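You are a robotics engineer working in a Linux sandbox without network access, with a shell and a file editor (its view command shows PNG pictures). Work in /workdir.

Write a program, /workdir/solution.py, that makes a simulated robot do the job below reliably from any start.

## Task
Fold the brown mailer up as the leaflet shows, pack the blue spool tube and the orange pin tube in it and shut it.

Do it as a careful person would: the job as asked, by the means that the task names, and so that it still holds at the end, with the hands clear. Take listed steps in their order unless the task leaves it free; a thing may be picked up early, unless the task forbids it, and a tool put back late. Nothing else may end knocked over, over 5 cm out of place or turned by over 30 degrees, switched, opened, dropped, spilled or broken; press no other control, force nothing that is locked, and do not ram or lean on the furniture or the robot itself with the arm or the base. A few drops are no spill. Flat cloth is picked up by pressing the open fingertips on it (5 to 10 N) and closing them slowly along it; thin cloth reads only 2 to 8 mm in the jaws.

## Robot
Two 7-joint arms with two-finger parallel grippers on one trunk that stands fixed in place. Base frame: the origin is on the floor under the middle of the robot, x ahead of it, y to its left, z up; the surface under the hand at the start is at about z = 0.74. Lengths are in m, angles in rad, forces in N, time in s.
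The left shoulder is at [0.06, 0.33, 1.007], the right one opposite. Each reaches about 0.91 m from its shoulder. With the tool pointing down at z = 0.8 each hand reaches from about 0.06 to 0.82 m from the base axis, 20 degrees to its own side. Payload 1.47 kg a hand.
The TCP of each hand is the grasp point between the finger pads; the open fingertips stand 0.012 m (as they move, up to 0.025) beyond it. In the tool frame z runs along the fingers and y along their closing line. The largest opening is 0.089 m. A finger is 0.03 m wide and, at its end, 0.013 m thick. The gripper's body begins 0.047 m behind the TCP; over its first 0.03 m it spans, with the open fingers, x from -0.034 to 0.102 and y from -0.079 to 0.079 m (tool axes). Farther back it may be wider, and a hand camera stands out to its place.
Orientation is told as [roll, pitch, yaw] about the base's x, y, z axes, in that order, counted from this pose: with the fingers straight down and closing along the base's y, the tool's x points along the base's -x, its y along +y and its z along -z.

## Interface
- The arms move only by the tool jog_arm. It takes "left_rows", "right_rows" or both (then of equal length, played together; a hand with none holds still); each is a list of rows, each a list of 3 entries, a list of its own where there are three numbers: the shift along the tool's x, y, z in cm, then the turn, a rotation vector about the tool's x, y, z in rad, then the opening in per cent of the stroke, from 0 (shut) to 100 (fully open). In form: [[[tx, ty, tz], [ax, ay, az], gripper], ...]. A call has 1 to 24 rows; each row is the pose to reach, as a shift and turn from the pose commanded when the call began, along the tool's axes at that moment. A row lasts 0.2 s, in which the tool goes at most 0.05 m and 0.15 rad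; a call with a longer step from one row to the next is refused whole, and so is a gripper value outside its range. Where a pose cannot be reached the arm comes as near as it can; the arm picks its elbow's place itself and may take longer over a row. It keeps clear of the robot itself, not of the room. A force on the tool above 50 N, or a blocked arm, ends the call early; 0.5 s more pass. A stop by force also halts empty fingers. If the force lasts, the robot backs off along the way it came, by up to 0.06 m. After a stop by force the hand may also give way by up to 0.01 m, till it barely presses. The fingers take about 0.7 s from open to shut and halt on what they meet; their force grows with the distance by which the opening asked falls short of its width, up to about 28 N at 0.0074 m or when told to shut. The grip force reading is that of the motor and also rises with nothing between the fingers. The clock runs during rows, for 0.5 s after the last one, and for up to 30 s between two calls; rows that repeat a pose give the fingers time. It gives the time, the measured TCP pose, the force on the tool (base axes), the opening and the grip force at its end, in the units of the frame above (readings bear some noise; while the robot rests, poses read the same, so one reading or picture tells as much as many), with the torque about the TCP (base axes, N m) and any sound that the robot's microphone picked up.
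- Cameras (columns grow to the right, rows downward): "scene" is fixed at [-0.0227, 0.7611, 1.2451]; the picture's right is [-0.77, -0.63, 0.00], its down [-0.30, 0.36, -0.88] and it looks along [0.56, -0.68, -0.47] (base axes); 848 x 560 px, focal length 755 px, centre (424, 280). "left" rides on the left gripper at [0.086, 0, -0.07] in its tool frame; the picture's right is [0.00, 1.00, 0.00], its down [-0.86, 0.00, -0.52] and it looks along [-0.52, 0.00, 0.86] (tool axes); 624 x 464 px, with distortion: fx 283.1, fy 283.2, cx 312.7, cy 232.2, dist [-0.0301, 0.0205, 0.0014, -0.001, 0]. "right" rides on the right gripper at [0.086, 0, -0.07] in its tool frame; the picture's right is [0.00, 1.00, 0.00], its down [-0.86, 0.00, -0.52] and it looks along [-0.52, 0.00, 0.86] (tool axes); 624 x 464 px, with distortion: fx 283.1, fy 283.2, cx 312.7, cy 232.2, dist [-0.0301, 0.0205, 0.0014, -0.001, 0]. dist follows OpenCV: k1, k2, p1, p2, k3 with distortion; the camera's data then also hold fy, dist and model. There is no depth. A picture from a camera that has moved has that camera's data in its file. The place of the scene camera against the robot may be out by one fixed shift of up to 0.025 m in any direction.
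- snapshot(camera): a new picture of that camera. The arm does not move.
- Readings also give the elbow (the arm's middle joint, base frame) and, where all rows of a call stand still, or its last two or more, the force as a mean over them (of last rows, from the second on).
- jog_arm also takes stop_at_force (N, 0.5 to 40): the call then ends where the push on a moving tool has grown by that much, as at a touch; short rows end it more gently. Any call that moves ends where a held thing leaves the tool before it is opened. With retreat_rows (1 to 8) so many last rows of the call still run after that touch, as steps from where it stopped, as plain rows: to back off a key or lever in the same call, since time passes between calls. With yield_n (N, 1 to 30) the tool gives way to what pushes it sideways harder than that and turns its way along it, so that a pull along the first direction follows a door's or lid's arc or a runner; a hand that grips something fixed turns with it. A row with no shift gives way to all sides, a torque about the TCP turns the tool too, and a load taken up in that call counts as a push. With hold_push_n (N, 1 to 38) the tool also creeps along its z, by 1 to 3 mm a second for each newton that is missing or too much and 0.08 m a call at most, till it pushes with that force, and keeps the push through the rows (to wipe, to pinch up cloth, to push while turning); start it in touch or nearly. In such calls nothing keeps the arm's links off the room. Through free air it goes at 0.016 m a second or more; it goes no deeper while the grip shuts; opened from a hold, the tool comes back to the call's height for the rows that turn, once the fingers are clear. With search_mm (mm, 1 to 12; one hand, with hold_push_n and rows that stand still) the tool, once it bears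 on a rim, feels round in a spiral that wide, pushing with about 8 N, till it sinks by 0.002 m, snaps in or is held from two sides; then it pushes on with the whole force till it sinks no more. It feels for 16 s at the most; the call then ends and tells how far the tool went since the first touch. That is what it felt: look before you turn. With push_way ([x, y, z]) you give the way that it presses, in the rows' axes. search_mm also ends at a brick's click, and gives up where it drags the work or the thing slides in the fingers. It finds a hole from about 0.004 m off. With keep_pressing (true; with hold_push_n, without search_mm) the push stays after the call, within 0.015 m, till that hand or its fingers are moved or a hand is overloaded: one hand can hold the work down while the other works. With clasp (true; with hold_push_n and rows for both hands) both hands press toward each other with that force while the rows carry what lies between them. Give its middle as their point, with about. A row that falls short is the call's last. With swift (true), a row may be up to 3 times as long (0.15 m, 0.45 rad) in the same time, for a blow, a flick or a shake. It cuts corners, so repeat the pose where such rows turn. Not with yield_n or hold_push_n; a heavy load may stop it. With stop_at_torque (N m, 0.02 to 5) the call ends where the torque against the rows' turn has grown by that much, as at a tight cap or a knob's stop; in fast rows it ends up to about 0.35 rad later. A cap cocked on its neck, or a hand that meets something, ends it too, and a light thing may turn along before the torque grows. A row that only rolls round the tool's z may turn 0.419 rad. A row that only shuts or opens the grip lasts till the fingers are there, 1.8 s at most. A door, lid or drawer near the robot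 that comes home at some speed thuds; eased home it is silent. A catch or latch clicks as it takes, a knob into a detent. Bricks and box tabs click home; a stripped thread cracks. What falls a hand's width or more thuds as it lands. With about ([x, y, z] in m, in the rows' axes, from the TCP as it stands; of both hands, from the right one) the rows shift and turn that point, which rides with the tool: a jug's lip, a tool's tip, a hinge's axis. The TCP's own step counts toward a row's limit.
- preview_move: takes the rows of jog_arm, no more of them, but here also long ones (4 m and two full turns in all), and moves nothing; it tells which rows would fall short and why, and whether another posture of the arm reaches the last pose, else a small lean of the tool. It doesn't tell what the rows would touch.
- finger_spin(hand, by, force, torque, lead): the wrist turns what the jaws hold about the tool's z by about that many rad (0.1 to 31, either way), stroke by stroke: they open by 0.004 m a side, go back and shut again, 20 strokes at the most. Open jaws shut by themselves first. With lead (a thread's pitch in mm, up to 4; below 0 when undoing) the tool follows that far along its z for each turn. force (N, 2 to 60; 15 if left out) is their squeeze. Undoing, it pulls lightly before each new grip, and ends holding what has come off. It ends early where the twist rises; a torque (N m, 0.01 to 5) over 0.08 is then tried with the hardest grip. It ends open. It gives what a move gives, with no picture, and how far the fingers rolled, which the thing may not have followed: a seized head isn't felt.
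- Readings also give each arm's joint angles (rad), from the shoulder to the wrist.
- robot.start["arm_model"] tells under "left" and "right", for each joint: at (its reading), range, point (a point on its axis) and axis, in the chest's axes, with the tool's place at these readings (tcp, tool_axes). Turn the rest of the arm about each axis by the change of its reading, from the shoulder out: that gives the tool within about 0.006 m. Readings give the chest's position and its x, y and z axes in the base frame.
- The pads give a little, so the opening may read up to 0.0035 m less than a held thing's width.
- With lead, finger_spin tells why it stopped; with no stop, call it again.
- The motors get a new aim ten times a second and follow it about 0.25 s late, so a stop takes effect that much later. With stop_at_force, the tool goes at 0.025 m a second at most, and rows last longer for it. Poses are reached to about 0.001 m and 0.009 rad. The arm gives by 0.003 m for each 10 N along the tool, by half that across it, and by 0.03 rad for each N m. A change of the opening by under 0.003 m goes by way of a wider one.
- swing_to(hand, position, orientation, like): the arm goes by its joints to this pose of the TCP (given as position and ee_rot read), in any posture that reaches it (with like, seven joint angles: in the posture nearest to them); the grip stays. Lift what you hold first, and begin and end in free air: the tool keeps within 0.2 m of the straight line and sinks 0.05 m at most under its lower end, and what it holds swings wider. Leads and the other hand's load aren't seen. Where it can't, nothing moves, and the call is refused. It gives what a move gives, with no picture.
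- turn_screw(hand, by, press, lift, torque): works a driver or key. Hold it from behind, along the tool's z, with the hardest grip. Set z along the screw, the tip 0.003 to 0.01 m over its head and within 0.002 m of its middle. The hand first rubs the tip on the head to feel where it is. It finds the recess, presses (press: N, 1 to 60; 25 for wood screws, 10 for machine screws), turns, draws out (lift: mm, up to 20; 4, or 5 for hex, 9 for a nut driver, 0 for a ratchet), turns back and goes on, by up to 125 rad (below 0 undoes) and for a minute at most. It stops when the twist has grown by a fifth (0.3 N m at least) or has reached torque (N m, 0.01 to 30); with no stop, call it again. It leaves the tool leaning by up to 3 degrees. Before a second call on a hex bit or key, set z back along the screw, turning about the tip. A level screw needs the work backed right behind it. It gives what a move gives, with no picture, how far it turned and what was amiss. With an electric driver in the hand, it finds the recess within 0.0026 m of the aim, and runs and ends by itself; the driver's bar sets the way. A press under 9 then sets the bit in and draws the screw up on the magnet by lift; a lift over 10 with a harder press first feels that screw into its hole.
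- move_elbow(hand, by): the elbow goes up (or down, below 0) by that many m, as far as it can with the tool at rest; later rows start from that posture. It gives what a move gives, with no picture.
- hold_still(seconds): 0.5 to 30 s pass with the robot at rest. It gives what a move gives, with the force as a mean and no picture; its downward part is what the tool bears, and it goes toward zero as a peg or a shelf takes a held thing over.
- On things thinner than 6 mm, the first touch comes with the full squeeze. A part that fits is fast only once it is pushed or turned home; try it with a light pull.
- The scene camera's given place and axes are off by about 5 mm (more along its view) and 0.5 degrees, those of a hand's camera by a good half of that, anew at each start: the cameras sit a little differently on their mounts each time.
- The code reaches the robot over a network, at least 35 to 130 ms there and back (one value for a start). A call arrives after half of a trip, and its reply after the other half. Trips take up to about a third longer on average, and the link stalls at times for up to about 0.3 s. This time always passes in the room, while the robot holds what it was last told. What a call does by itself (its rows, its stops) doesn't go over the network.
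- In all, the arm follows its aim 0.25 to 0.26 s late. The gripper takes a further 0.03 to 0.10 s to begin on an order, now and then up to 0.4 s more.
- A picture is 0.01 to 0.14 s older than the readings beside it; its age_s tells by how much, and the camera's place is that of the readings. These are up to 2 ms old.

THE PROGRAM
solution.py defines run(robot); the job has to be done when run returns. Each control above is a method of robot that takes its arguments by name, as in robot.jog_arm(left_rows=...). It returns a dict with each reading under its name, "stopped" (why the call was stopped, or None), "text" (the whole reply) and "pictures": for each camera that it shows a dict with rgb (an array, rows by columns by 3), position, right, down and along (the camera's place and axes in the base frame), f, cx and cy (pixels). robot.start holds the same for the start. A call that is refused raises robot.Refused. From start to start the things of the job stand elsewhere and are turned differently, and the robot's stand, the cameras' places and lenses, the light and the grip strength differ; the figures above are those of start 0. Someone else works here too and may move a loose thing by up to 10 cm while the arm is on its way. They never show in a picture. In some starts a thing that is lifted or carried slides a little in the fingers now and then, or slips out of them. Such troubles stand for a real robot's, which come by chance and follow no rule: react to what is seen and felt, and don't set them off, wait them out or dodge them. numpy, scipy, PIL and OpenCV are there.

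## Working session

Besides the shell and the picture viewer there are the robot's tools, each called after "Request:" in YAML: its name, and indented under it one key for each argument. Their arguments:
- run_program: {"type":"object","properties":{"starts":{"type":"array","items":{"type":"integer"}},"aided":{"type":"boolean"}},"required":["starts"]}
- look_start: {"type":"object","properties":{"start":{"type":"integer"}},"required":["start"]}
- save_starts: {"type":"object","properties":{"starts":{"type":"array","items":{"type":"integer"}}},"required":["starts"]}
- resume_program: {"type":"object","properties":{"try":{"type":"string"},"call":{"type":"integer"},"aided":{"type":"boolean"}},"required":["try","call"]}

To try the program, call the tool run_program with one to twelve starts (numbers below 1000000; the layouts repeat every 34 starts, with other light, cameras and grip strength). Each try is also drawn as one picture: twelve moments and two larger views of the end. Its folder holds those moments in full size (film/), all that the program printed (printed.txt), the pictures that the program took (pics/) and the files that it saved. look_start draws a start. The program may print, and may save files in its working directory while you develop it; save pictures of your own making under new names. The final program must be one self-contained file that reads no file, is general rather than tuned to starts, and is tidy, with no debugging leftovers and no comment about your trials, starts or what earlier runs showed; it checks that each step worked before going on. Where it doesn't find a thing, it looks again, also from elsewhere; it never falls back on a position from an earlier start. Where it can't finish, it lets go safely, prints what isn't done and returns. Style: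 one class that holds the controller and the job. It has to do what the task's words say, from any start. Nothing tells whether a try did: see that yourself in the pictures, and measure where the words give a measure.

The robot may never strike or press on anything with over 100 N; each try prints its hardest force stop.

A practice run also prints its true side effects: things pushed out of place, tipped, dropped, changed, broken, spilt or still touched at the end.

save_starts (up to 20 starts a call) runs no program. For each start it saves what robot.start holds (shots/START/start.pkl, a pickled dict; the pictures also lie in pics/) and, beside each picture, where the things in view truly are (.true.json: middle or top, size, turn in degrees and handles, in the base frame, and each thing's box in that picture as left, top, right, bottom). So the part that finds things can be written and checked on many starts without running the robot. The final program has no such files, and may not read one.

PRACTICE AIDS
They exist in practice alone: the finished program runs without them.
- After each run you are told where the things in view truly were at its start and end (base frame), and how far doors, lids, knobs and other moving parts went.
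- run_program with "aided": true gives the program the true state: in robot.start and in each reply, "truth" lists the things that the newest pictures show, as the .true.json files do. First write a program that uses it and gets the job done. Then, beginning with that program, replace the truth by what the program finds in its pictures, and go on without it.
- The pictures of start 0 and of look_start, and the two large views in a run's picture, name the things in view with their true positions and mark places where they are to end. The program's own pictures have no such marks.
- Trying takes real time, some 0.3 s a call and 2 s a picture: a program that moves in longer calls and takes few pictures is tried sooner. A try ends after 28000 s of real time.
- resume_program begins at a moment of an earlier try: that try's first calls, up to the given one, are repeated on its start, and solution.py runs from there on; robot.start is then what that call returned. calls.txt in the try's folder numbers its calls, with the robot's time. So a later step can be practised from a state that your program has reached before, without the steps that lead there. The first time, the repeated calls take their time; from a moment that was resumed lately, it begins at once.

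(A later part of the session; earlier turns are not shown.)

```bash
cd /workdir; cat src/e_lay.py
```

```text
    # Finding the things and laying them out

    def survey(self):
        """Find the blank, calibrate the cameras on it from two sides, and map the table."""
        slack = np.r_[30, 30, 15, np.full(16, 0.3)]
        for ahead in (470, 560, 420):
            self.mounts, self.mounts_known = 0 * self.mounts, np.diag(MOUNT_SLACK.ravel() ** -2)
            self.bring({"left": pose((-200, ahead, 300), (0, 10), -90), "right": pose((200, ahead, 300), (0, 10), 270)})
            overview = [self.view(camera) for camera in CAMERAS]
            state = self.search(overview, np.r_[0, 580, 0, 0 * self.state[3:]], (420, 240, 180), (30, 30, 15))
            first = self.fit(overview, state, slack, True)
            x, y = np.clip(first.state[:2], (-120, 480), (120, 600))
            self.bring({"left": pose((x - 150, y, 220), spin=90), "right": pose((x + 150, y, 220), spin=90)})
            views = [self.view(camera) for camera in CAMERAS]
            second = self.fit(views, first.state, slack, True)
            if min(first.share, second.share) > 0.75:
                break
        else:
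            raise Unfinished("no flat blank is to be seen")
        self.state = second.state
        for view in overview:
            self.aim(view)
        self.map_table(overview + views, views[:2])

    def map_table(self, views, facing_robot):
        """Find the table's edge and ends, what of it is clear, and the place for folding."""
        xs, ys = GRID[0, :, 0], GRID[:, 0, 1]
        near = cells_showing(facing_robot, *TABLE_TINT)[:, abs(xs) < 450]
        self.edge = np.median(ys[near.argmax(0)[near.any(0)]]) - CELL / 2
        table = cells_showing(views, *TABLE_TINT)
        self.sides = xs[table[(ys > self.edge) & (ys < self.edge + 250)].mean(0) > 0.3][[0, -1]]
        self.clear = table | cells_showing(views, 0, 0) & grown(mailer_footprint(self.state), 10, 10)
        for tube in (BLUE, ORANGE):
            self.tubes[tube.name] = place = self.find_tube(tube, views)
            self.clear |= grown(footprint(tube_points(tube, place)), 25, 25)
        self.clear = cv2.morphologyEx(self.clear, cv2.MORPH_CLOSE, np.ones((7, 7), np.uint8))
        self.clear[ys < self.edge] = 0
        blocked = (ys > self.edge + 280) & (self.clear[:, abs(xs + 40) < 75].mean(1) < 0.8)
        self.home = vec(-40, max(self.edge + 40, min(self.edge + 78, ys[blocked].min() - 275, 412)), 0)
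        self.stand = vec(-40, max(445, self.home[1]), 0)
        self.foot = self.find_foot()
        if self.first_foot is None:
            self.first_foot = self.foot

    def find_foot(self):
        """The ends of the longest straight stretch at which the clear table ends behind the blank."""
        xs, ys = GRID[0, :, 0], GRID[:, 0, 1]
        beyond = ys > self.edge + 250
        points = np.c_[xs, ys[beyond][self.clear[beyond].argmin(0)] - CELL / 2]
        points = points[abs(xs - self.flap_corners(self.state).mean(0)[0]) < 300]
        runs = [points[abs((points - a) @ turn_z(bearing(b - a))[:2, 1]) < CELL] for a, b in zip(points, points[30:])]
        run = max(runs, key=len)
        return np.c_[run[[0, -1], 0], np.polyval(np.polyfit(*run.T, 1), run[[0, -1], 0])]

    @staticmethod
    def flap_corners(place):
        return (corners((-62, 62), (258,), (0,)) @ turn_z(place[2]).T)[:, :2] + place[:2]

    def against_foot(self, points):
        """Points in the room, as how far they lie along the foot from its left end and how far behind it."""
        return (points - self.foot[0]) @ turn_z(bearing(self.foot[1] - self.foot[0]))[:2, :2]

    def askew(self):
        return bearing(self.foot[1] - self.foot[0]) - self.state[2]

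    def sunk(self):
        """How far the blank's flap runs in under what stands behind it."""
        along, depth = self.against_foot(self.flap_corners(self.state)).T
        return depth[(0 < along) & (along < self.against_foot(self.foot[1])[0])].max(initial=-100)

    def wedged(self):
        return self.sunk() > 10

    def lever(self):
        """The side (1 for the right) on which a wedged blank is levered, and how much of the foot lies on that side."""
        middle = self.against_foot(self.flap_corners(self.state)).mean(0)[0]
        extents = {-1: middle, 1: self.against_foot(self.foot[1])[0] - middle}

        def merit(sign):
            spot = self.state[:2] + turn_z(self.state[2])[:2, :2] @ (HOOK * (sign, 1))
            far = np.linalg.norm(spot - shoulder(HANDS[sign < 0]))
            return min(extents[sign], 230) - max(0, far - 720) + 3 * sign * self.askew()

        sign = max(extents, key=merit)
        return sign, extents[sign]

    def levered(self, angle):
        """Where a wedged blank lies when levered to this angle: it turns about its flap, then about the other wing."""
        sign, along = self.lever()[0], bearing(self.foot[1] - self.foot[0])
        pivot, yaw = vec(0, 258 - max(self.sunk(), 25), 0), along - sign * angle
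        place = np.r_[self.state[:2], yaw] + (turn_z(self.state[2]) - turn_z(yaw)) @ pivot
        wing = place[:2] + turn_z(yaw)[:2, :2] @ (WING_CORNER * (-sign, 1))
        return place - max(0, self.against_foot(wing)[1]) * turn_z(along)[:, 1]

    def next_stroke(self, place):
        """Where one stroke takes the blank: first toward the table's edge, then round its middle."""
        def middle(p):
            return p[:2] + 55 * vec(-sin(p[2]), cos(p[2]))

        shift, swivel = middle(self.home) - middle(place), np.clip(-place[2], -45, 45)
        if shift[1] < -25 and (abs(swivel) > 8 or abs(shift[0]) > 40):
            shift[0] = swivel = 0
        goal = np.r_[middle(place) + shift / max(1, np.linalg.norm(shift) / 130), place[2] + swivel]
        return np.r_[2 * goal[:2] - middle(goal), goal[2]]

    def needed_room(self):
        """The cells that the blank sweeps on its way home, and that the hands need round it there."""
        cells = footprint(corners((-330, 330), (self.home[1] - self.stand[1] - 110, 135), (0,)) + self.stand)
        place = self.state[:3]
        for index in range(7):
            goal = self.levered(FREEING_TURN) if index == 0 and self.wedged() else self.next_stroke(place)
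            for between in np.linspace(place, goal, 8):
                cells |= mailer_footprint(np.r_[between, self.state[3:]])
            place = goal
        return cells

    def in_the_way(self, tube):
        place = self.tubes[tube.name]
        return (grown(footprint(tube_points(tube, place)), 20, 20) & self.needed_room()).any()

    def parking_place(self, tube):
        """The nearest place where a tube, pointing ahead, is out of the way and easy to reach."""
        bad = grown(self.needed_room(), 50, tube.length / 2 + 35) | grown(1 - self.clear, 60, tube.length / 2 + 25)
        if tube.hand == "right":
            bad |= GRID[..., 0] > self.sides[1] - 105
        distance = np.linalg.norm(GRID[..., :2] - shoulder(tube.hand), axis=2)
        cost = np.linalg.norm(GRID[..., :2] - self.tubes[tube.name][:2], axis=2)
        cost += 2 * np.maximum(0, self.edge + 130 - GRID[..., 1])
        cost[(bad > 0) | (distance > 670) | (distance < 340) | (GRID[..., 0] * shoulder(tube.hand)[0] < 0)] = np.inf
        if np.isinf(cost.min()):
            raise Unfinished(f"there is no room to put the {tube.name} aside")
        return GRID[np.unravel_index(cost.argmin(), cost.shape)]

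    def park(self, tube):
        """Move a tube that lies in the way, or too far off for an upright hand."""
        def done():
            return not self.in_the_way(tube) and np.linalg.norm(self.tubes[tube.name][:2] - shoulder(tube.hand)) < 690

        def step():
            goal = self.parking_place(tube)
            held = self.pick(tube, by_ends=False)
            pitch = np.degrees(np.arcsin(tcp(held)[1][2, 0]))
            down = pose((goal[0], goal[1], held[2] + 1), (0, -pitch), 90, held[6])
            self.swing(tube.hand, raised(down, 55))
            self.set_down(tube, [raised(down, 15)], down, 50)
            self.jog({tube.hand: [raised(self.aimed[tube.hand], 110)]})

        def check():
            self.tubes[tube.name] = self.find_tube(tube, [self.view(tube.hand)])

        self.achieve(f"the {tube.name} is in the way", done, step, check, 7)

    def lever_finger(self, angle, behind=0):
        """The room pose of the finger that hooks behind a side panel of a wedged blank, levered to this angle."""
        sign, place = self.lever()[0], self.levered(angle)
        far = np.linalg.norm(place[:2] + turn_z(place[2])[:2, :2] @ (HOOK * (sign, 1)) - shoulder(self.worker))
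        lean = min(np.interp(angle, (0, 8, 25, 54), (-9, 0, 0, 10)), (700 - far) / 3.2)
        p = touching((HOOK[0], HOOK[1] + behind, 0), UP, (lean, -2), np.interp(angle, (30, 60), (-90, -72)))
        return carried(p if sign > 0 else mirrored(p), place[:2], place[2])

    def pry(self):
        """Lever a wedged blank out: one hand holds back what has caught it, the other draws a side panel away."""
        sign, extent = self.lever()
        self.side = HANDS[sign < 0]
        short = np.clip(5 - self.against_foot(self.first_foot.mean(0))[1], 0, 30)
        stop = pose((-max(45, extent - 190), -short, 24), (34, -12), 105)
        stop = carried(stop if sign > 0 else mirrored(stop), self.foot[int(sign > 0)], bearing(self.foot[1] - self.foot[0]))
        above = moved(self.in_mailer(self.lever_finger(sign * self.askew())), -70, -short, 110)
        self.bring({self.worker: self.in_room(above), self.helper: moved(stop, 0, -20, 90)})
        self.jog({self.helper: [moved(stop, y=-20), stop]}, speed=15, hold=1)
        self.track([self.view(self.worker), self.view("scene")])
        angle = sign * self.askew()
        on, behind = self.lever_finger(angle), self.lever_finger(angle, 13)
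        self.jog({self.worker: [raised(on, 40), raised(behind, 10)]}, hold=1)
        self.jog({self.worker: [raised(behind, -8)] * 2 + [raised(on, -8)]}, speed=6)
        if self.sunk() > 38:
            way = np.arange(angle, 41, 5.3)
            self.jog({self.worker: [raised(self.lever_finger(a), -8) for a in way]}, speed=50, turn_rate=8.5)
            angle = way[-1]
        self.draw_out(angle, stop)
        self.jog({hand: [moved(self.measured(hand), 0, y, 0), moved(self.measured(hand), 0, y, 20)]
                  for hand, y in ((self.worker, 3), (self.helper, -5))}, speed=10)
        self.back_off(self.helper, self.worker)

    def draw_out(self, angle, stop):
        """Lever a hooked blank on from this angle, slowly and with a bounded pull, until it is out or the finger slips."""
        most, depth = 0, 8
        for _ in range(300):
            _, pull, push = self.force(self.worker) @ turn_z(self.levered(angle)[2])
            most = max(most, pull)
            if angle - pull / 6 > FREEING_TURN or pull < most - 14:
                return
            held = np.linalg.norm(self.force(self.helper))
            angle += min(0.45 if held > 2.5 else 1, (35 - pull) / 8)
            depth = np.clip(depth + 0.45 * (14 - push), 6, 36)
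            goal = np.r_[self.lever_finger(angle)[:3] - depth * UP, self.lever_finger(angle - pull / 6)[3:]]
            back = np.clip(0.8 * (stop - self.measured(self.helper))[:3], -6, 6)
            self.jog({self.worker: [goal], self.helper: [moved(self.aimed[self.helper], *back)]}, speed=6, hold=4)

    def drag(self):
        """Slide the flat blank one stroke toward home, under a finger of each hand."""
        start = self.state[:3].copy()
        goal = self.next_stroke(start)
        goal += np.clip(0.2 * (goal - start), (-12, -12, -5), (12, 12, 5))
        spots = [(x * k, y) for x, y in ((120, 0), (180, 0), (50, 0), (55, -80), (108, -76), (55, 80), (108, 78),
                                         (45, 160), (100, 165)) for k in (-1, 1)]

        def ends(spot):
            return np.array([place[:2] + turn_z(place[2])[:2, :2] @ spot for place in (start, goal)])

        def merit(pair):
            left, right = map(ends, pair)
            far = max(np.linalg.norm(way - shoulder(hand), axis=1).max() for hand, way in zip(HANDS, (left, right)))
            near = min(left[:, 1].min(), right[:, 1].min())
            return (min((right - left)[:, 0].min(), 235) - 4 * max(0, max(self.edge + 30, 380) - near)
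                    - max(0, far - 660) - 0.1 * abs(ends(np.mean(pair, 0) - (0, 20)) - (start[:2], goal[:2])).max()
                    - 0.05 * np.linalg.norm(np.subtract(*pair)))

        ways = {}
        for hand, spot in zip(HANDS, max(((a, b) for a in spots for b in spots), key=merit)):
            lean = reaching_lean(hand, ends(spot)[0])
            way = [carried(pose((*spot, 3)), place[:2], place[2]) for place in np.linspace(start, goal, 5)]
            ways[hand] = [touching(p[:3], UP, lean, 90 + p[5] - (start[2] + goal[2]) / 2) for p in way]
        self.bring({hand: raised(way[0], 110) for hand, way in ways.items()})
        self.jog({hand: [raised(way[0], 12)] for hand, way in ways.items()}, hold=1)
        self.jog({hand: [raised(way[0], -6)] for hand, way in ways.items()}, speed=6, hold=1)
        self.jog({hand: [raised(p, -6) for p in way[1:]] for hand, way in ways.items()}, speed=12, turn_rate=3.5, hold=1)
        self.jog({hand: [raised(way[-1], 15), raised(way[-1], 140)] for hand, way in ways.items()})
        self.state[:3] = start + 0.82 * (goal - start)

    def bring(self, poses):
        """Take both hands to room poses side by side, first the one that moves away from the other."""
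        order = HANDS if poses["left"][0] < self.aimed["left"][0] else HANDS[::-1]
        for hand in order:
            self.swing(hand, poses[hand])

    def at_home(self, leeway=1):
        return (abs(self.state[:3] - self.home) < leeway * vec(10, 5, 2)).all()

    def lay_out(self):
        """Put the tubes aside and the blank square to the table's edge, with its front wall over it."""
        def step():
            for tube in (BLUE, ORANGE):
                self.park(tube)
            if self.wedged():
                self.survey()
                self.pry()
                self.survey()
            else:
                self.drag()

        def check():
            views = [self.view(camera) for camera in CAMERAS]
            try:
                self.track(views, calibrate=True)
            except Setback:
                self.survey()

        for tube in (BLUE, ORANGE):
            self.park(tube)
        self.achieve("the blank does not slide into place", self.at_home, step, check, 12)
        self.look(*HANDS, calibrate=True)

    # Handling the tubes

    def find_tube(self, tube, views, perched=False):
        """The place of a tube, from these views or else from further ones."""
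        sign = np.sign(shoulder(tube.hand)[0])
        for x, y in ((300, 480), (150, 620), (350, 620), (50, 480), (None, None)):
            place = self.tube_in(views, tube, perched)
            if place is not None:
                return place
            if x:
                self.jog({tube.hand: [raised(self.aimed[tube.hand], max(0, 260 - self.aimed[tube.hand][2]))]})
                self.swing(tube.hand, pose((sign * x, y, 290), (0, 0), 90 + 180 * sign))
                views = [self.view(camera) for camera in CAMERAS]
        raise Unfinished(f"the {tube.name} is not to be seen")

    def grip(self, tube, by_ends, gap, back=0):
        """The room pose that takes a tube by its sides or its ends, drawn back by so much along the fingers."""
        place, easy = self.tubes[tube.name], 53 if tube.hand == "left" else 127
        lean = reaching_lean(tube.hand, place)
        spin = easy + wrap(place[2] + 90 * by_ends - easy, 180)
        axes = tool_axes(lean, spin)
        height = max(10, 6 + FINGER * abs(axes[2, 0]) + (gap / 2 + 7) * abs(axes[2, 1]))
        return pose(np.r_[place[:2], 13] + axes[:, 2] * ((height - 13) / axes[2, 2] - back), lean, spin, gap)

    def elbow_room(self, tube, by_ends):
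        """How far the mailer stays from the hand that would take a tube."""
        edges = on_panels(panel_frames(self.state), MODEL.edge_panel, MODEL.edge)
        return min(clearance(self.grip(tube, by_ends, OPEN, back), edges[edges[:, 2] > 10]) for back in (0, 50, 100))

    def pick(self, tube, by_ends):
        """Take a tube from the table by its sides or its ends, and lift it. Gives the pose of the grip."""
        hand, width, wide = (tube.hand, tube.length, OPEN) if by_ends else (tube.hand, TUBE_WIDTH, 55)

        def above(distance):
            return self.grip(tube, by_ends, wide, distance)

        for distance in (120, 55, 55, 55):
            before = self.tubes[tube.name]
            if distance > 100 or np.linalg.norm((above(distance) - self.aimed[hand])[:6]) > 90:
                self.swing(hand, above(120))
            self.jog({hand: [above(distance)]}, hold=1)
            self.tubes[tube.name] = self.find_tube(tube, [self.view(hand)])
            if self.fold("back") > 60 and self.elbow_room(tube, by_ends) < 5:
                raise Setback("the box is in the way")
            if distance < 100 and np.linalg.norm(self.tubes[tube.name][:2] - before[:2]) < 6:
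                break
        self.jog({hand: [above(26)]}, hold=1)
        self.jog({hand: [above(0)]}, stop_at_force=8)
        self.jog({hand: [self.grip(tube, by_ends, width - 8)]}, speed=4, hold=4)
        if abs(self.gap(hand) - width) > 4:
            raise Setback("the grip missed")
        held = self.aimed[hand]
        self.jog({hand: [raised(held, 65)]}, speed=20)
        return held

    def carry(self, tube, way, speed):
        """Take a held tube along a way of room poses."""
        self.jog({tube.hand: way}, speed=speed, hold=1)
        if self.gap(tube.hand) < way[-1][6] + 3:
            raise Setback("the tube slipped out")

    def set_down(self, tube, way, down, gap):
        """Lower a held tube along a way of room poses until it is down, and open to gap."""
        hand = tube.hand
        self.carry(tube, way, 20)
        if self.touch(hand, down, 10) > 15:
            raise Setback("something is under the tube")
        self.jog({hand: [opened(self.aimed[hand], gap)]}, hold=3)

    def in_box(self, tube):
        """Points on a tube's edges, in the mailer's frame."""
        return (tube_points(tube, self.tubes[tube.name]) - np.r_[self.state[:2], 0]) @ turn_z(self.state[2])

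    def inside(self, tube):
        return (abs(self.in_box(tube).mean(0)[:2]) < (95, 58)).all()

    def berth(self, tube):
        """The y at which a tube is to lie across the box: the blue one behind, the orange one before it."""
        return 11 if tube is BLUE else np.clip(self.in_box(BLUE)[:, 1].min() - 22, -27, -22)

    def stowed(self, tube):
        """Whether a tube leaves room for the lid, its wings and its flap, and for the tube that is to follow."""
        points = self.in_box(tube)
        front = -13 if tube is BLUE and not self.inside(ORANGE) else -43
        return ((-73, front, -20) < points).all() and (points < (73, 58, 58)).all()

    def lay_in(self, tube):
        """Carry a tube from the table into the box."""
        gap, y = self.pick(tube, by_ends=tube is ORANGE)[6], self.berth(tube)
        self.track([self.view(self.helper), self.view("scene")])
        if tube is BLUE:
            lean, spin, wide = (0, -24), 0, 33
            way = [(-245, 15, 80), (-165, -8, 100), (0, -17, 100), (0, -7, 70), (0, 6, 40), (0, y, 27)]
        else:
            lean, spin, wide = (0, -4), -90, OPEN
            way = [(-245, 5, 80), (-185, -22, 95), (0, y - 4, 95), (0, y - 3, 70), (0, y, 28), (0, y, 14)]
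        way = [self.in_room(pose(point, lean, spin, gap)) for point in way]
        self.swing(tube.hand, way[0])
        self.carry(tube, way[1:3], 40)
        self.set_down(tube, way[3:5], way[5], wide)
        self.jog({tube.hand: [opened(p, wide) for p in way[3:1:-1]]}, speed=20)
        self.move(pose((-190, -40, 150), (0, 0), spin, wide))

    def make_room(self, tube):
        """Slide the box away from a tube that lies too close to it to be taken."""
        x = self.tubes[tube.name][0]
        self.side = "left" if x < self.stand[0] else "right"
        self.hold_front()
        try:
            self.slide_to(vec(x + 250 * np.sign(self.stand[0] - x), self.stand[1], 0))
        finally:
            self.release_front()

    def work_in_box(self, x, *points):
        """Steady the box and bring the hand of the side on which x lies. Gives points as that hand has them."""
        self.side = "left" if x < 0 else "right"
        self.steady_box(pose((92, -36, 63), (28, -8), 0))
        self.reach(pose((-190, -30, 150), (-8, 0), -75))
        return [p * (1 if x < 0 else -1, 1, 1) for p in points]

    def leave_box(self):
        self.move(raised(self.pose_of(self.worker), 80), speed=20)
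        self.move(pose((-190, -30, 150), (-8, 0), -75), [raised(self.pose_of(self.helper), 40), pose((200, -40, 150))])

    def topple(self, tube):
        """Sweep a finger over the walls, to tip in a tube that stands upright or leans on one of them."""
        points = self.in_box(tube)
        high, foot = points[points[:, 2] > 60], points[points[:, 2].argsort()[:4]].mean(0)
        outmost = high[abs(high[:, 0]).argmax(), 0]
        high, = self.work_in_box(outmost if abs(outmost) > 80 else foot[0], high)
        first = high[high[:, 0] < high[:, 0].min() + 30].mean(0)
        y = np.clip(first[1], -36, 25)
        start = pose((high[:, 0].min() - 28, y, 66), (-10, -np.clip(0.55 * (y + 26), 0, 30)), -75)
        self.move([raised(start, 75), start], hold=1)
        self.move(moved(start, np.clip(first[0] + 20, -52, 20) - start[0]), speed=8, hold=1)
        self.leave_box()

    def settle(self, tube):
        """Slide a tube that lies amiss in the box toward its berth, under a finger near one of its ends."""
        def finger(x, y, z):
            lean = np.interp(x, (-68, -48), (16, -6)), -np.clip(0.55 * (y + 26), 0, 30)
            return touching((x, y, z), UP, lean, -75)

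        axis = self.in_box(tube).reshape(5, 4, 3).mean(1)
        spots = axis[1::2][axis[1::2, 0].argsort()]
        goals = corners((-tube.length / 4, tube.length / 4), (self.berth(tube),), (16,))
        index = (np.linalg.norm((goals - spots)[:, :2], axis=1) - 2 * spots[:, 2]).argmax()
        if abs(spots[1, 1] - spots[0, 1]) > spots[1, 0] - spots[0, 0]:
            index = abs(goals - spots)[:, 1].argmin()
            goals[index, 0] = axis[2, 0] - 50 * np.sign(axis[2, 0])
        spot, goal = self.work_in_box(spots[index, 0] + goals[index, 0], spots[index], goals[index])
        x, y = np.clip(spot[:2], (-66, -29), (15, 28))
        self.move([finger(-55, y, 130), finger(x, y, 105), finger(x, y, 78)], hold=1)
        self.touch(self.worker, self.in_room(finger(x, y, 22)), 5)
        self.bear_down(self.helper, 18)
        self.bear_down(self.worker, 8)
        end = np.clip((x, y) + 1.15 * (goal - spot)[:2], (-66, -31), (15, 28))
        self.move(self.pose_of(self.worker) + finger(*end, 0) - finger(x, y, 0), speed=4, hold=2)
        self.leave_box()

    def pack(self, *tubes):
        """Get tubes into the box from wherever they lie."""
        def step():
            tube = max((tube for tube in tubes if not self.stowed(tube)),
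                       key=lambda tube: (self.inside(tube), tube is ORANGE))
            self.side = tube.hand
            if self.inside(tube):
                (self.topple if self.in_box(tube)[:, 2].max() > 74 else self.settle)(tube)
            elif self.elbow_room(tube, by_ends=tube is ORANGE) < 15:
                self.make_room(tube)
            else:
                self.lay_in(tube)

        def check():
            views = self.look(*HANDS)
            above = pose((-88, -25, 154), (-25, 0), 0, OPEN)
            self.move(above, mirrored(above), hold=1)
            views += [self.view(hand) for hand in HANDS]
            self.move(self.outlook, mirrored(self.outlook))
            for tube in tubes:
                self.tubes[tube.name] = self.find_tube(tube, views, perched=True)

        self.achieve(f"the {tubes[-1].name} does not lie in the box", lambda: all(map(self.stowed, tubes)), step, check, 12)
```

```bash
cd /workdir; cat src/c2_ctl.py; cat dev.py; cat t33.py; cat f.sed
```

```text
class MailerJob:
    """The controller and the job.

    Steps are written for the mailer's left side, with the left hand working and the right hand
    helping. With side set to "right" they are mirrored and the hands change roles.
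    """

    def __init__(self, robot):
        self.robot = robot
        self.reading = robot.start
        self.aimed = {}
        for hand, sign in zip(HANDS, (1, -1)):
            way = bearing(to_room(self.reading[hand + "_position"])[:2] - shoulder(hand))
            self.aimed[hand] = pose(UP, spin=way + sign * np.degrees(self.reading[hand + "_joint angles"][6]))
            self.aimed[hand] = self.measured(hand)
        self.tint = {}
        self.mounts = np.zeros(MOUNT_SLACK.shape)
        self.mounts_known = np.diag(MOUNT_SLACK.ravel() ** -2)
        self.state = np.zeros(len(MODEL.names) + 2)
        self.side = "left"
        self.holder = None
        self.outlook = pose((-165, 0, 140), (-20, 0), 0)
        self.tubes = {}
        self.edge = self.sides = self.clear = self.foot = self.first_foot = self.home = self.stand = None

    # Moving

    @property
    def worker(self):
        return self.side

    @property
    def helper(self):
        return "right" if self.side == "left" else "left"

    def panel(self, name):
        return MODEL.names.index(name if name in MODEL.names else f"{self.side} {name}")

    def fold(self, name):
        return self.state[self.panel(name) + 2]

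    def in_room(self, p):
        return carried(p if self.side == "left" else mirrored(p), self.state[:2], self.state[2])

    def in_mailer(self, p):
        p = carried(moved(p, -self.state[0], -self.state[1]), (0, 0), -self.state[2])
        return p if self.side == "left" else mirrored(p)

    def gap(self, hand):
        return min(OPEN, 1000 * self.reading[hand + "_finger_gap"])

    def force(self, hand):
        return TO_ROOM @ self.reading[hand + "_wrist_force"]

    def measured(self, hand):
        axes = TO_ROOM @ Rotation.from_euler("xyz", self.reading[hand + "_ee_rot"]).as_matrix() @ TOOL_DOWN
        tip = to_room(self.reading[hand + "_position"]) + axes[:, 2] * tip_length(self.gap(hand))
        return pose_from_axes(tip, axes, self.gap(hand), self.aimed[hand][5])

    def resume(self):
        """After a stop the hands are aimed at where they stand."""
        for hand in HANDS:
            self.aimed[hand] = opened(self.measured(hand), self.aimed[hand][6])

    def jog(self, ways, speed=40, turn_rate=7.5, hold=0, **options):
        """Take hands together through their lists of room poses, by speed mm and turn_rate degrees a row.

        Card that slides off between open fingers stops the robot as a lost load does; then the move
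        goes on. A grip that matters is checked by its width afterwards.
        """
        rows = {hand: [self.aimed[hand]] for hand in ways}
        for index in range(max(map(len, ways.values()))):
            legs = {hand: (rows[hand][-1], way[min(index, len(way) - 1)]) for hand, way in ways.items()}
            count = 1 + int(max(max(np.linalg.norm(tcp(b)[0] - tcp(a)[0]) / speed, np.linalg.norm((b - a)[:3]) / speed,
                                    np.linalg.norm((b - a)[3:6]) / turn_rate, abs(b[6] - a[6]) / 25)
                                for a, b in legs.values()))
            for hand, (a, b) in legs.items():
                rows[hand] += list(np.linspace(a, b, count + 1)[1:])
        rows = {hand: way[1:] + way[-1:] * hold for hand, way in rows.items()}
        for first in range(0, max(map(len, rows.values())), 24):
            orders = {}
            for hand, way in rows.items():
                place, axes = tcp(self.aimed[hand])
                orders[hand + "_rows"] = [[(axes.T @ (tcp(p)[0] - place) / 10).tolist(),
                                           Rotation.from_matrix(axes.T @ tcp(p)[1]).as_rotvec().tolist(),
                                           float(np.clip(100 * p[6] / OPEN, 0, 100))] for p in way[first:first + 24]]
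            self.reading = self.robot.jog_arm(**orders, **options)
            self.aimed.update({hand: way[first:first + 24][-1] for hand, way in rows.items()})
            slip = re.search(r"row (\d+).*left the tool", self.reading["stopped"] or "")
            if slip:
                rest = {hand: rows.get(hand, [])[first + int(slip[1]):] or [self.aimed[hand]] for hand in HANDS}
                self.resume()
                return self.jog(rest, speed, turn_rate, **options)
            if self.reading["stopped"] or "out of reach" in self.reading["text"]:
                self.resume()
                raise Setback(self.reading["stopped"] or "out of reach")

    def swing(self, hand, p):
        """Take a hand through free air to a room pose, with its elbow upright."""
        p = opened(p, self.aimed[hand][6])
        if abs(p - self.aimed[hand]).max() < 1.5:
            return
        place, axes = tcp(p)
        try:
            self.reading = self.robot.swing_to(
                hand=hand, position=(TO_ROOM.T @ place / 1000 + TABLE).tolist(), like=posture(hand, p)[0].tolist(),
                orientation=Rotation.from_matrix(TO_ROOM.T @ axes @ TOOL_DOWN).as_euler("xyz").tolist())
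        except self.robot.Refused:
            self.jog({hand: [p]})
            return
        self.aimed[hand] = p
        if self.reading["stopped"]:
            self.resume()
            raise Setback(self.reading["stopped"])

    def move(self, work=None, assist=None, **options):
        """Jog the working and the helping hand through a pose, or a list of poses, in the mailer's frame."""
        self.jog({hand: [self.in_room(p) for p in np.atleast_2d(way)]
                  for hand, way in ((self.worker, work), (self.helper, assist)) if way is not None}, **options)

    def reach(self, work=None, assist=None):
        """Swing the hands to poses in the mailer's frame."""
        for hand, p in ((self.worker, work), (self.helper, assist)):
            if p is not None:
                self.swing(hand, self.in_room(p))

    def pose_of(self, hand):
        return self.in_mailer(self.aimed[hand])

    def wait(self, seconds):
        self.reading = self.robot.hold_still(seconds=seconds)

    def bear_down(self, hand, push):
        """Press down with a hand that is about in touch, and ease off what it pushes sideways."""
        for _ in range(4):
            excess = self.force(hand) - push * UP
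            if np.linalg.norm(excess) < 2.5:
                return
            self.jog({hand: [moved(self.aimed[hand], *0.55 * excess)]}, speed=6, hold=3)
        if self.force(hand)[2] < 0.6 * push:
            raise Setback("the hand does not bear on the card")

    def touch(self, hand, p, force):
        """Lower a hand toward a room pose until it meets something. Gives how far it stays above the pose."""
        try:
            self.jog({hand: [p]}, stop_at_force=force)
        except Setback:
            return self.aimed[hand][2] - p[2]
        return 0

    def back_off(self, *hands):
        """Draw hands back along their fingers and then up, clear of everything."""
        for hand in hands:
            for _ in range(3):
                p = self.aimed[hand]
                loose = opened(p, min(OPEN, self.gap(hand) + 10)) if self.gap(hand) > 2 else p
                back = moved(loose, *(-np.clip(130 - p[2], 30, 70) * tcp(p)[1][:, 2]))
                try:
                    self.jog({hand: [loose, loose, back]}, speed=12)
                    self.jog({hand: [raised(back, max(0, 150 - back[2]))]})
                    break
                except Setback:
                    continue

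    def achieve(self, what, done, step, check, tries=3):
        """Do a step and check on it until it is done. What says why the job ends without it, if it does."""
        for _ in range(tries):
            if done():
                return
            try:
                if self.holder == self.helper and not self.pinching():
                    self.release_front()
                    self.hold_front()
                step()
            except Setback:
                self.back_off(*(hand for hand in HANDS if hand != self.holder))
            check()
        if what and not done():
            raise Unfinished(what)

    def crease(self, name, step, rest, enough, *hands):
        """Do a step until a panel, which it should leave at rest degrees, stays at enough or more."""
        guesses = [{name: angle} for angle in (rest, *range(0, 125, 20))]
        self.achieve(f"the {name} panel does not stay folded", lambda: self.fold(name) >= enough, step,
                     lambda: self.look(*(hands or (self.worker,)), guesses=guesses))


# ---------------------------------------------------------------- development wrapper
import pickle, time, traceback, sys, copy, builtins
np.set_printoptions(precision=1, suppress=True, linewidth=220)
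_log = open("log.txt", "w"); _rec = open("rec.pkl", "wb")
def log(*a): _log.write(" ".join(str(x) for x in a) + "\n"); _log.flush()
def rec(kind, **d): pickle.dump(dict(kind=kind, **d), _rec); _rec.flush()
def print(*a): log("PRINT", *a); builtins.print(*a)
LONG = {"front": "front wall", "back": "back wall", "lid": "lid", "flap": "tuck flap"}
for _s in HANDS:
    LONG.update({f"{_s} {a}": f"{_s} {b}" for a, b in (("front ear", "front ear"), ("back ear", "back ear"), ("wing", "lid wing"), ("outer", "outer wall"), ("top", "wall top"), ("inner", "inner wall"))})
SHORT = dict(zip(MODEL.names[1:], "fw bw lid tuck lfe lbe lw lo lt li rfe rbe rw ro rt ri".split()))
def f1(v): return "(" + " ".join(f"{x:.1f}" for x in v) + ")"
def f0(v): return "(" + " ".join(f"{x:.0f}" for x in v) + ")"
def where():
    f = sys._getframe(); n = []
    while f:
        if f.f_lineno < DEV_LINE and "solution" in f.f_code.co_filename + "solution" and f.f_globals.get("DEV_LINE") and f.f_code.co_name not in ("jog", "move", "swing", "reach", "<lambda>", "<listcomp>", "wait", "_move", "ease", "_ease", "bring", "bear_down"):
            n.append(f"{f.f_code.co_name}:{f.f_lineno}")
        f = f.f_back
    return (n + ["?"])[0]
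class Spy:
    def __init__(s, robot): s.r = robot; s.start = robot.start; s.Refused = robot.Refused; s.t = robot.start["t"]; s.T = {}; s.seen = {}; s.truth(robot.start)
    def truth(s, r):
        t = r.get("truth") or []
        if isinstance(t, dict): t = t.get("things", [])
        for x in t: s.T[x["name"]] = x; s.seen[x["name"]] = s.t
    def __getattr__(s, name):
        def call(**kw):
            try: r = getattr(s.r, name)(**kw)
            except s.Refused as e: log("  REFUSED", name, where(), str(e)[:200]); raise
            s.t = r.get("t", s.t)
            if name == "snapshot": s.truth(r); return r
            if name == "preview_move": return r
            F = {h: TO_ROOM @ r[h + "_wrist_force"] for h in HANDS}
            extra = [l[:150] for l in r["text"].split("\n") if l and not l.startswith(("t:", "left_", "right_", "chest", "left joints", "right joints", "hardest", "stops so"))]
            rec("call", name=name, at=where(), kw=kw, r={k: v for k, v in r.items() if k not in ("pictures", "truth", "arm_model")}, side=s.job.side, state=s.job.state.copy())
            if extra or r["stopped"] or max(np.linalg.norm(f) for f in F.values()) > LOUD:
                log(f"   {s.t:.0f} {where()}", *(f"{h[0]}F{f0(F[h])} g{1000*r[h+'_finger_gap']:.1f}" for h in HANDS), r["stopped"] or "", *extra)
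            return r
        return call
KEEP = "state".split()
class Dev(MailerJob):
    stage = 0; last = None
    def dump(s): rec("state", t=s.robot.t, stage=s.stage, d={k: copy.deepcopy(v) for k, v in s.__dict__.items() if k not in ("robot", "reading", "last", "stage")})
    def true_state(s):
        T = s.robot.T; out = np.full(len(s.state), np.nan); new = lambda n: n in T and s.robot.t - s.robot.seen[n] < 1.5
        if new("brown mailer"): m = T["brown mailer"]; out[:3] = *to_room(m["centre"])[:2], (m["yaw"] + 270) % 360 - 180
        for i, n in enumerate(MODEL.names[1:]):
            if new("brown mailer " + LONG[n]): out[3 + i] = T["brown mailer " + LONG[n]]["now"]
        return out
    def report(s, tag):
        t = s.true_state(); d = s.state - t; d[2] = wrap(d[2]); tilt = s.robot.T.get("brown mailer", {}).get("tilt")
        log(f"  {tag} {s.robot.t:.0f} {f1(s.state[:3])} err{f1(d[:3])}" + (f" tilt{tilt}" if tilt else ""), f"sh{s.last.share:.2f}" if s.last else "",
            *(f"{SHORT[n]}={a:.0f}" + (f"/{b:.0f}" if abs(a - b) > 2.5 else "?" if np.isnan(b) and s.robot.T else "") for n, a, b in zip(MODEL.names[1:], s.state[3:], t[3:])
              if abs(a - b) > 2.5 or not (abs(a) < 2.5 or abs(a - 90) < 2.5)))
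        rec("truth", t=s.robot.t, est=s.state.copy(), true=t)
    def fit(s, *a, **k): s.last = MailerJob.fit(s, *a, **k); return s.last
    def view(s, camera, picture=None):
        picture = picture or s.robot.snapshot(camera=camera)["pictures"][camera]
        rec("view", t=s.robot.t, camera=camera, at=where(), meta={k: v for k, v in picture.items() if k != "rgb"}, key=int(picture["rgb"].astype(np.int64).sum()),
            reading={k: v for k, v in s.reading.items() if k not in ("pictures", "truth", "arm_model", "text")}, aimed=dict(s.aimed), mounts=s.mounts.copy(), tint=dict(s.tint),
            true=s.true_state(), things={k: v for k, v in s.robot.T.items() if "tube" in k})
        v = MailerJob.view(s, camera, picture); v.key = int(picture["rgb"].astype(np.int64).sum()); return v
    def track(s, views, guesses=({},), calibrate=False, **k):
        rec("track", t=s.robot.t, keys=[v.key for v in views], guesses=guesses, state=s.state.copy(), side=s.side, mounts=s.mounts.copy(), true=s.true_state(), calibrate=calibrate)
        try: return MailerJob.track(s, views, guesses, calibrate, **k)
        except Setback: log("  TRACK FAILED"); raise
        finally: s.report("track")
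    def tube_in(s, views, tube, perched=False):
        rec("tube", t=s.robot.t, keys=[v.key for v in views], name=tube.name, perched=perched, state=s.state.copy(), mounts=s.mounts.copy(), true=s.robot.T.get(tube.name))
        p = MailerJob.tube_in(s, views, tube, perched); t = s.robot.T.get(tube.name)
        true = np.r_[to_room(t["centre"])[:2], t["yaw"] + 90, to_room(t["centre"])[2] - 13, 0] if t else np.full(5, np.nan)
        d = None if p is None else p - true
        if d is not None: d[2] = wrap(d[2], 180)
        log(f"  tube {tube.name[:4]} {s.robot.t:.0f}", "".join(v.camera[0] for v in views), f0(true) if p is None else f0(p), "NONE" if p is None else "err" + f1(d), f"tilt{t['tilt']}" if t and t.get("tilt") else "")
        return p
    def achieve(s, what, done, step, check, tries=3):
        def step2():
            s.dump(); log(f"> {getattr(step, '__qualname__', '').replace('MailerJob.', '').replace('.<locals>.step', '')} {s.side[0]} {s.robot.t:.0f}")
            try: step()
            except Setback as e: log("  SETBACK", str(e)[:150]); raise
        def check2(): check(); s.dump()
        return MailerJob.achieve(s, what, done, step2, check2, min(tries, TRIES) if tries <= 3 else tries)
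    def move(s, *a, **k):
        MailerJob.move(s, *a, **k); w = where()
        if w.split(":")[0] in WATCH and s.robot.T:
            for c in ("scene", s.helper): s.robot.snapshot(camera=c)
            t = s.true_state(); d = t[:3] - s.state[:3]; g = lambda n: t[s.panel(n) + 2]
            names = ("lid", "flap", "left wing", "right wing") if s.stage > 6 else ("outer", "top", "inner", "back", "front")
            log(f"  watch {s.robot.t:.0f} {w} d{f0(d)}", f0([g(n) for n in names]), *(f"F{f0(turn_z(-s.state[2]) @ s.force(h))}" for h in (s.worker, s.helper)), f"g{s.gap(s.worker):.1f}")
    def map_table(s, *a):
        s.report("survey"); MailerJob.map_table(s, *a); log("  edge", s.edge, "sides", s.sides, "home", s.home, "mounts", *map(f1, s.mounts))
    def stages(s):
        def wrapped(i, name, stage):
            def go():
                s.stage = i; s.dump(); log(f"== {i} {name} t={s.robot.t:.0f} real={time.time() - T0:.0f}"); stage()
            return name, go
        return [wrapped(i, *x) for i, x in enumerate(MailerJob.stages(s))][s.stage:LAST + 1]
T0 = time.time()
def run(robot):
    spy = Spy(robot); job = spy.job = Dev(spy)
    if RESUME:
        import zlib, base64
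        d = pickle.loads(zlib.decompress(base64.b64decode(RESUME))); job.__dict__.update(d["d"]); job.stage = d["stage"]
    try:
        EXTRA(job) if EXTRA else job.run()
    except Exception:
        log(traceback.format_exc()); builtins.print("CRASH", traceback.format_exc()[-300:])
    job.dump(); log(f"== end t={spy.t:.0f} real={time.time() - T0:.0f}")
import sys,build
exec(build.source())
from mk2 import records
from t32 import table
np.set_printoptions(precision=2,suppress=True,linewidth=200)
for run,t in (('063_start0',83),('063_start14',61),('063_start22',78),('063_start56',90)):
    d=[r for r in records(run) if r['kind']=='state' and r['d'].get('foot') is not None and r['t']<t+100][-1]['d']
    j=MailerJob.__new__(MailerJob); j.__dict__.update(d); j.side=HANDS[j.lever()[0]<0];print(run,j.state[:3],j.sunk(),j.askew(),j.lever())
    out=[]
    for a in (0,10,20,30,40,50,58,64):
        f=j.lever_finger(a); q,e=posture(j.side,f); out.append('%.2f/%.0f(%d,%d)'%(q[6],e,f[0],f[1]))
    print('  ',*out)
s/ [lr][tio]=90\/[0-9]*//g; s/ [lr][fb]e=90[?\/][0-9]*//g; s/; the commanded pose is now.*//; s/stopped in row/row/; s/the held thing left the tool/LEFT/; s/  watch//; s/tuck_flap://; s/press_lid:/P/; s/the force on the tool passed its limit at//; s/(the readings are.*//
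```

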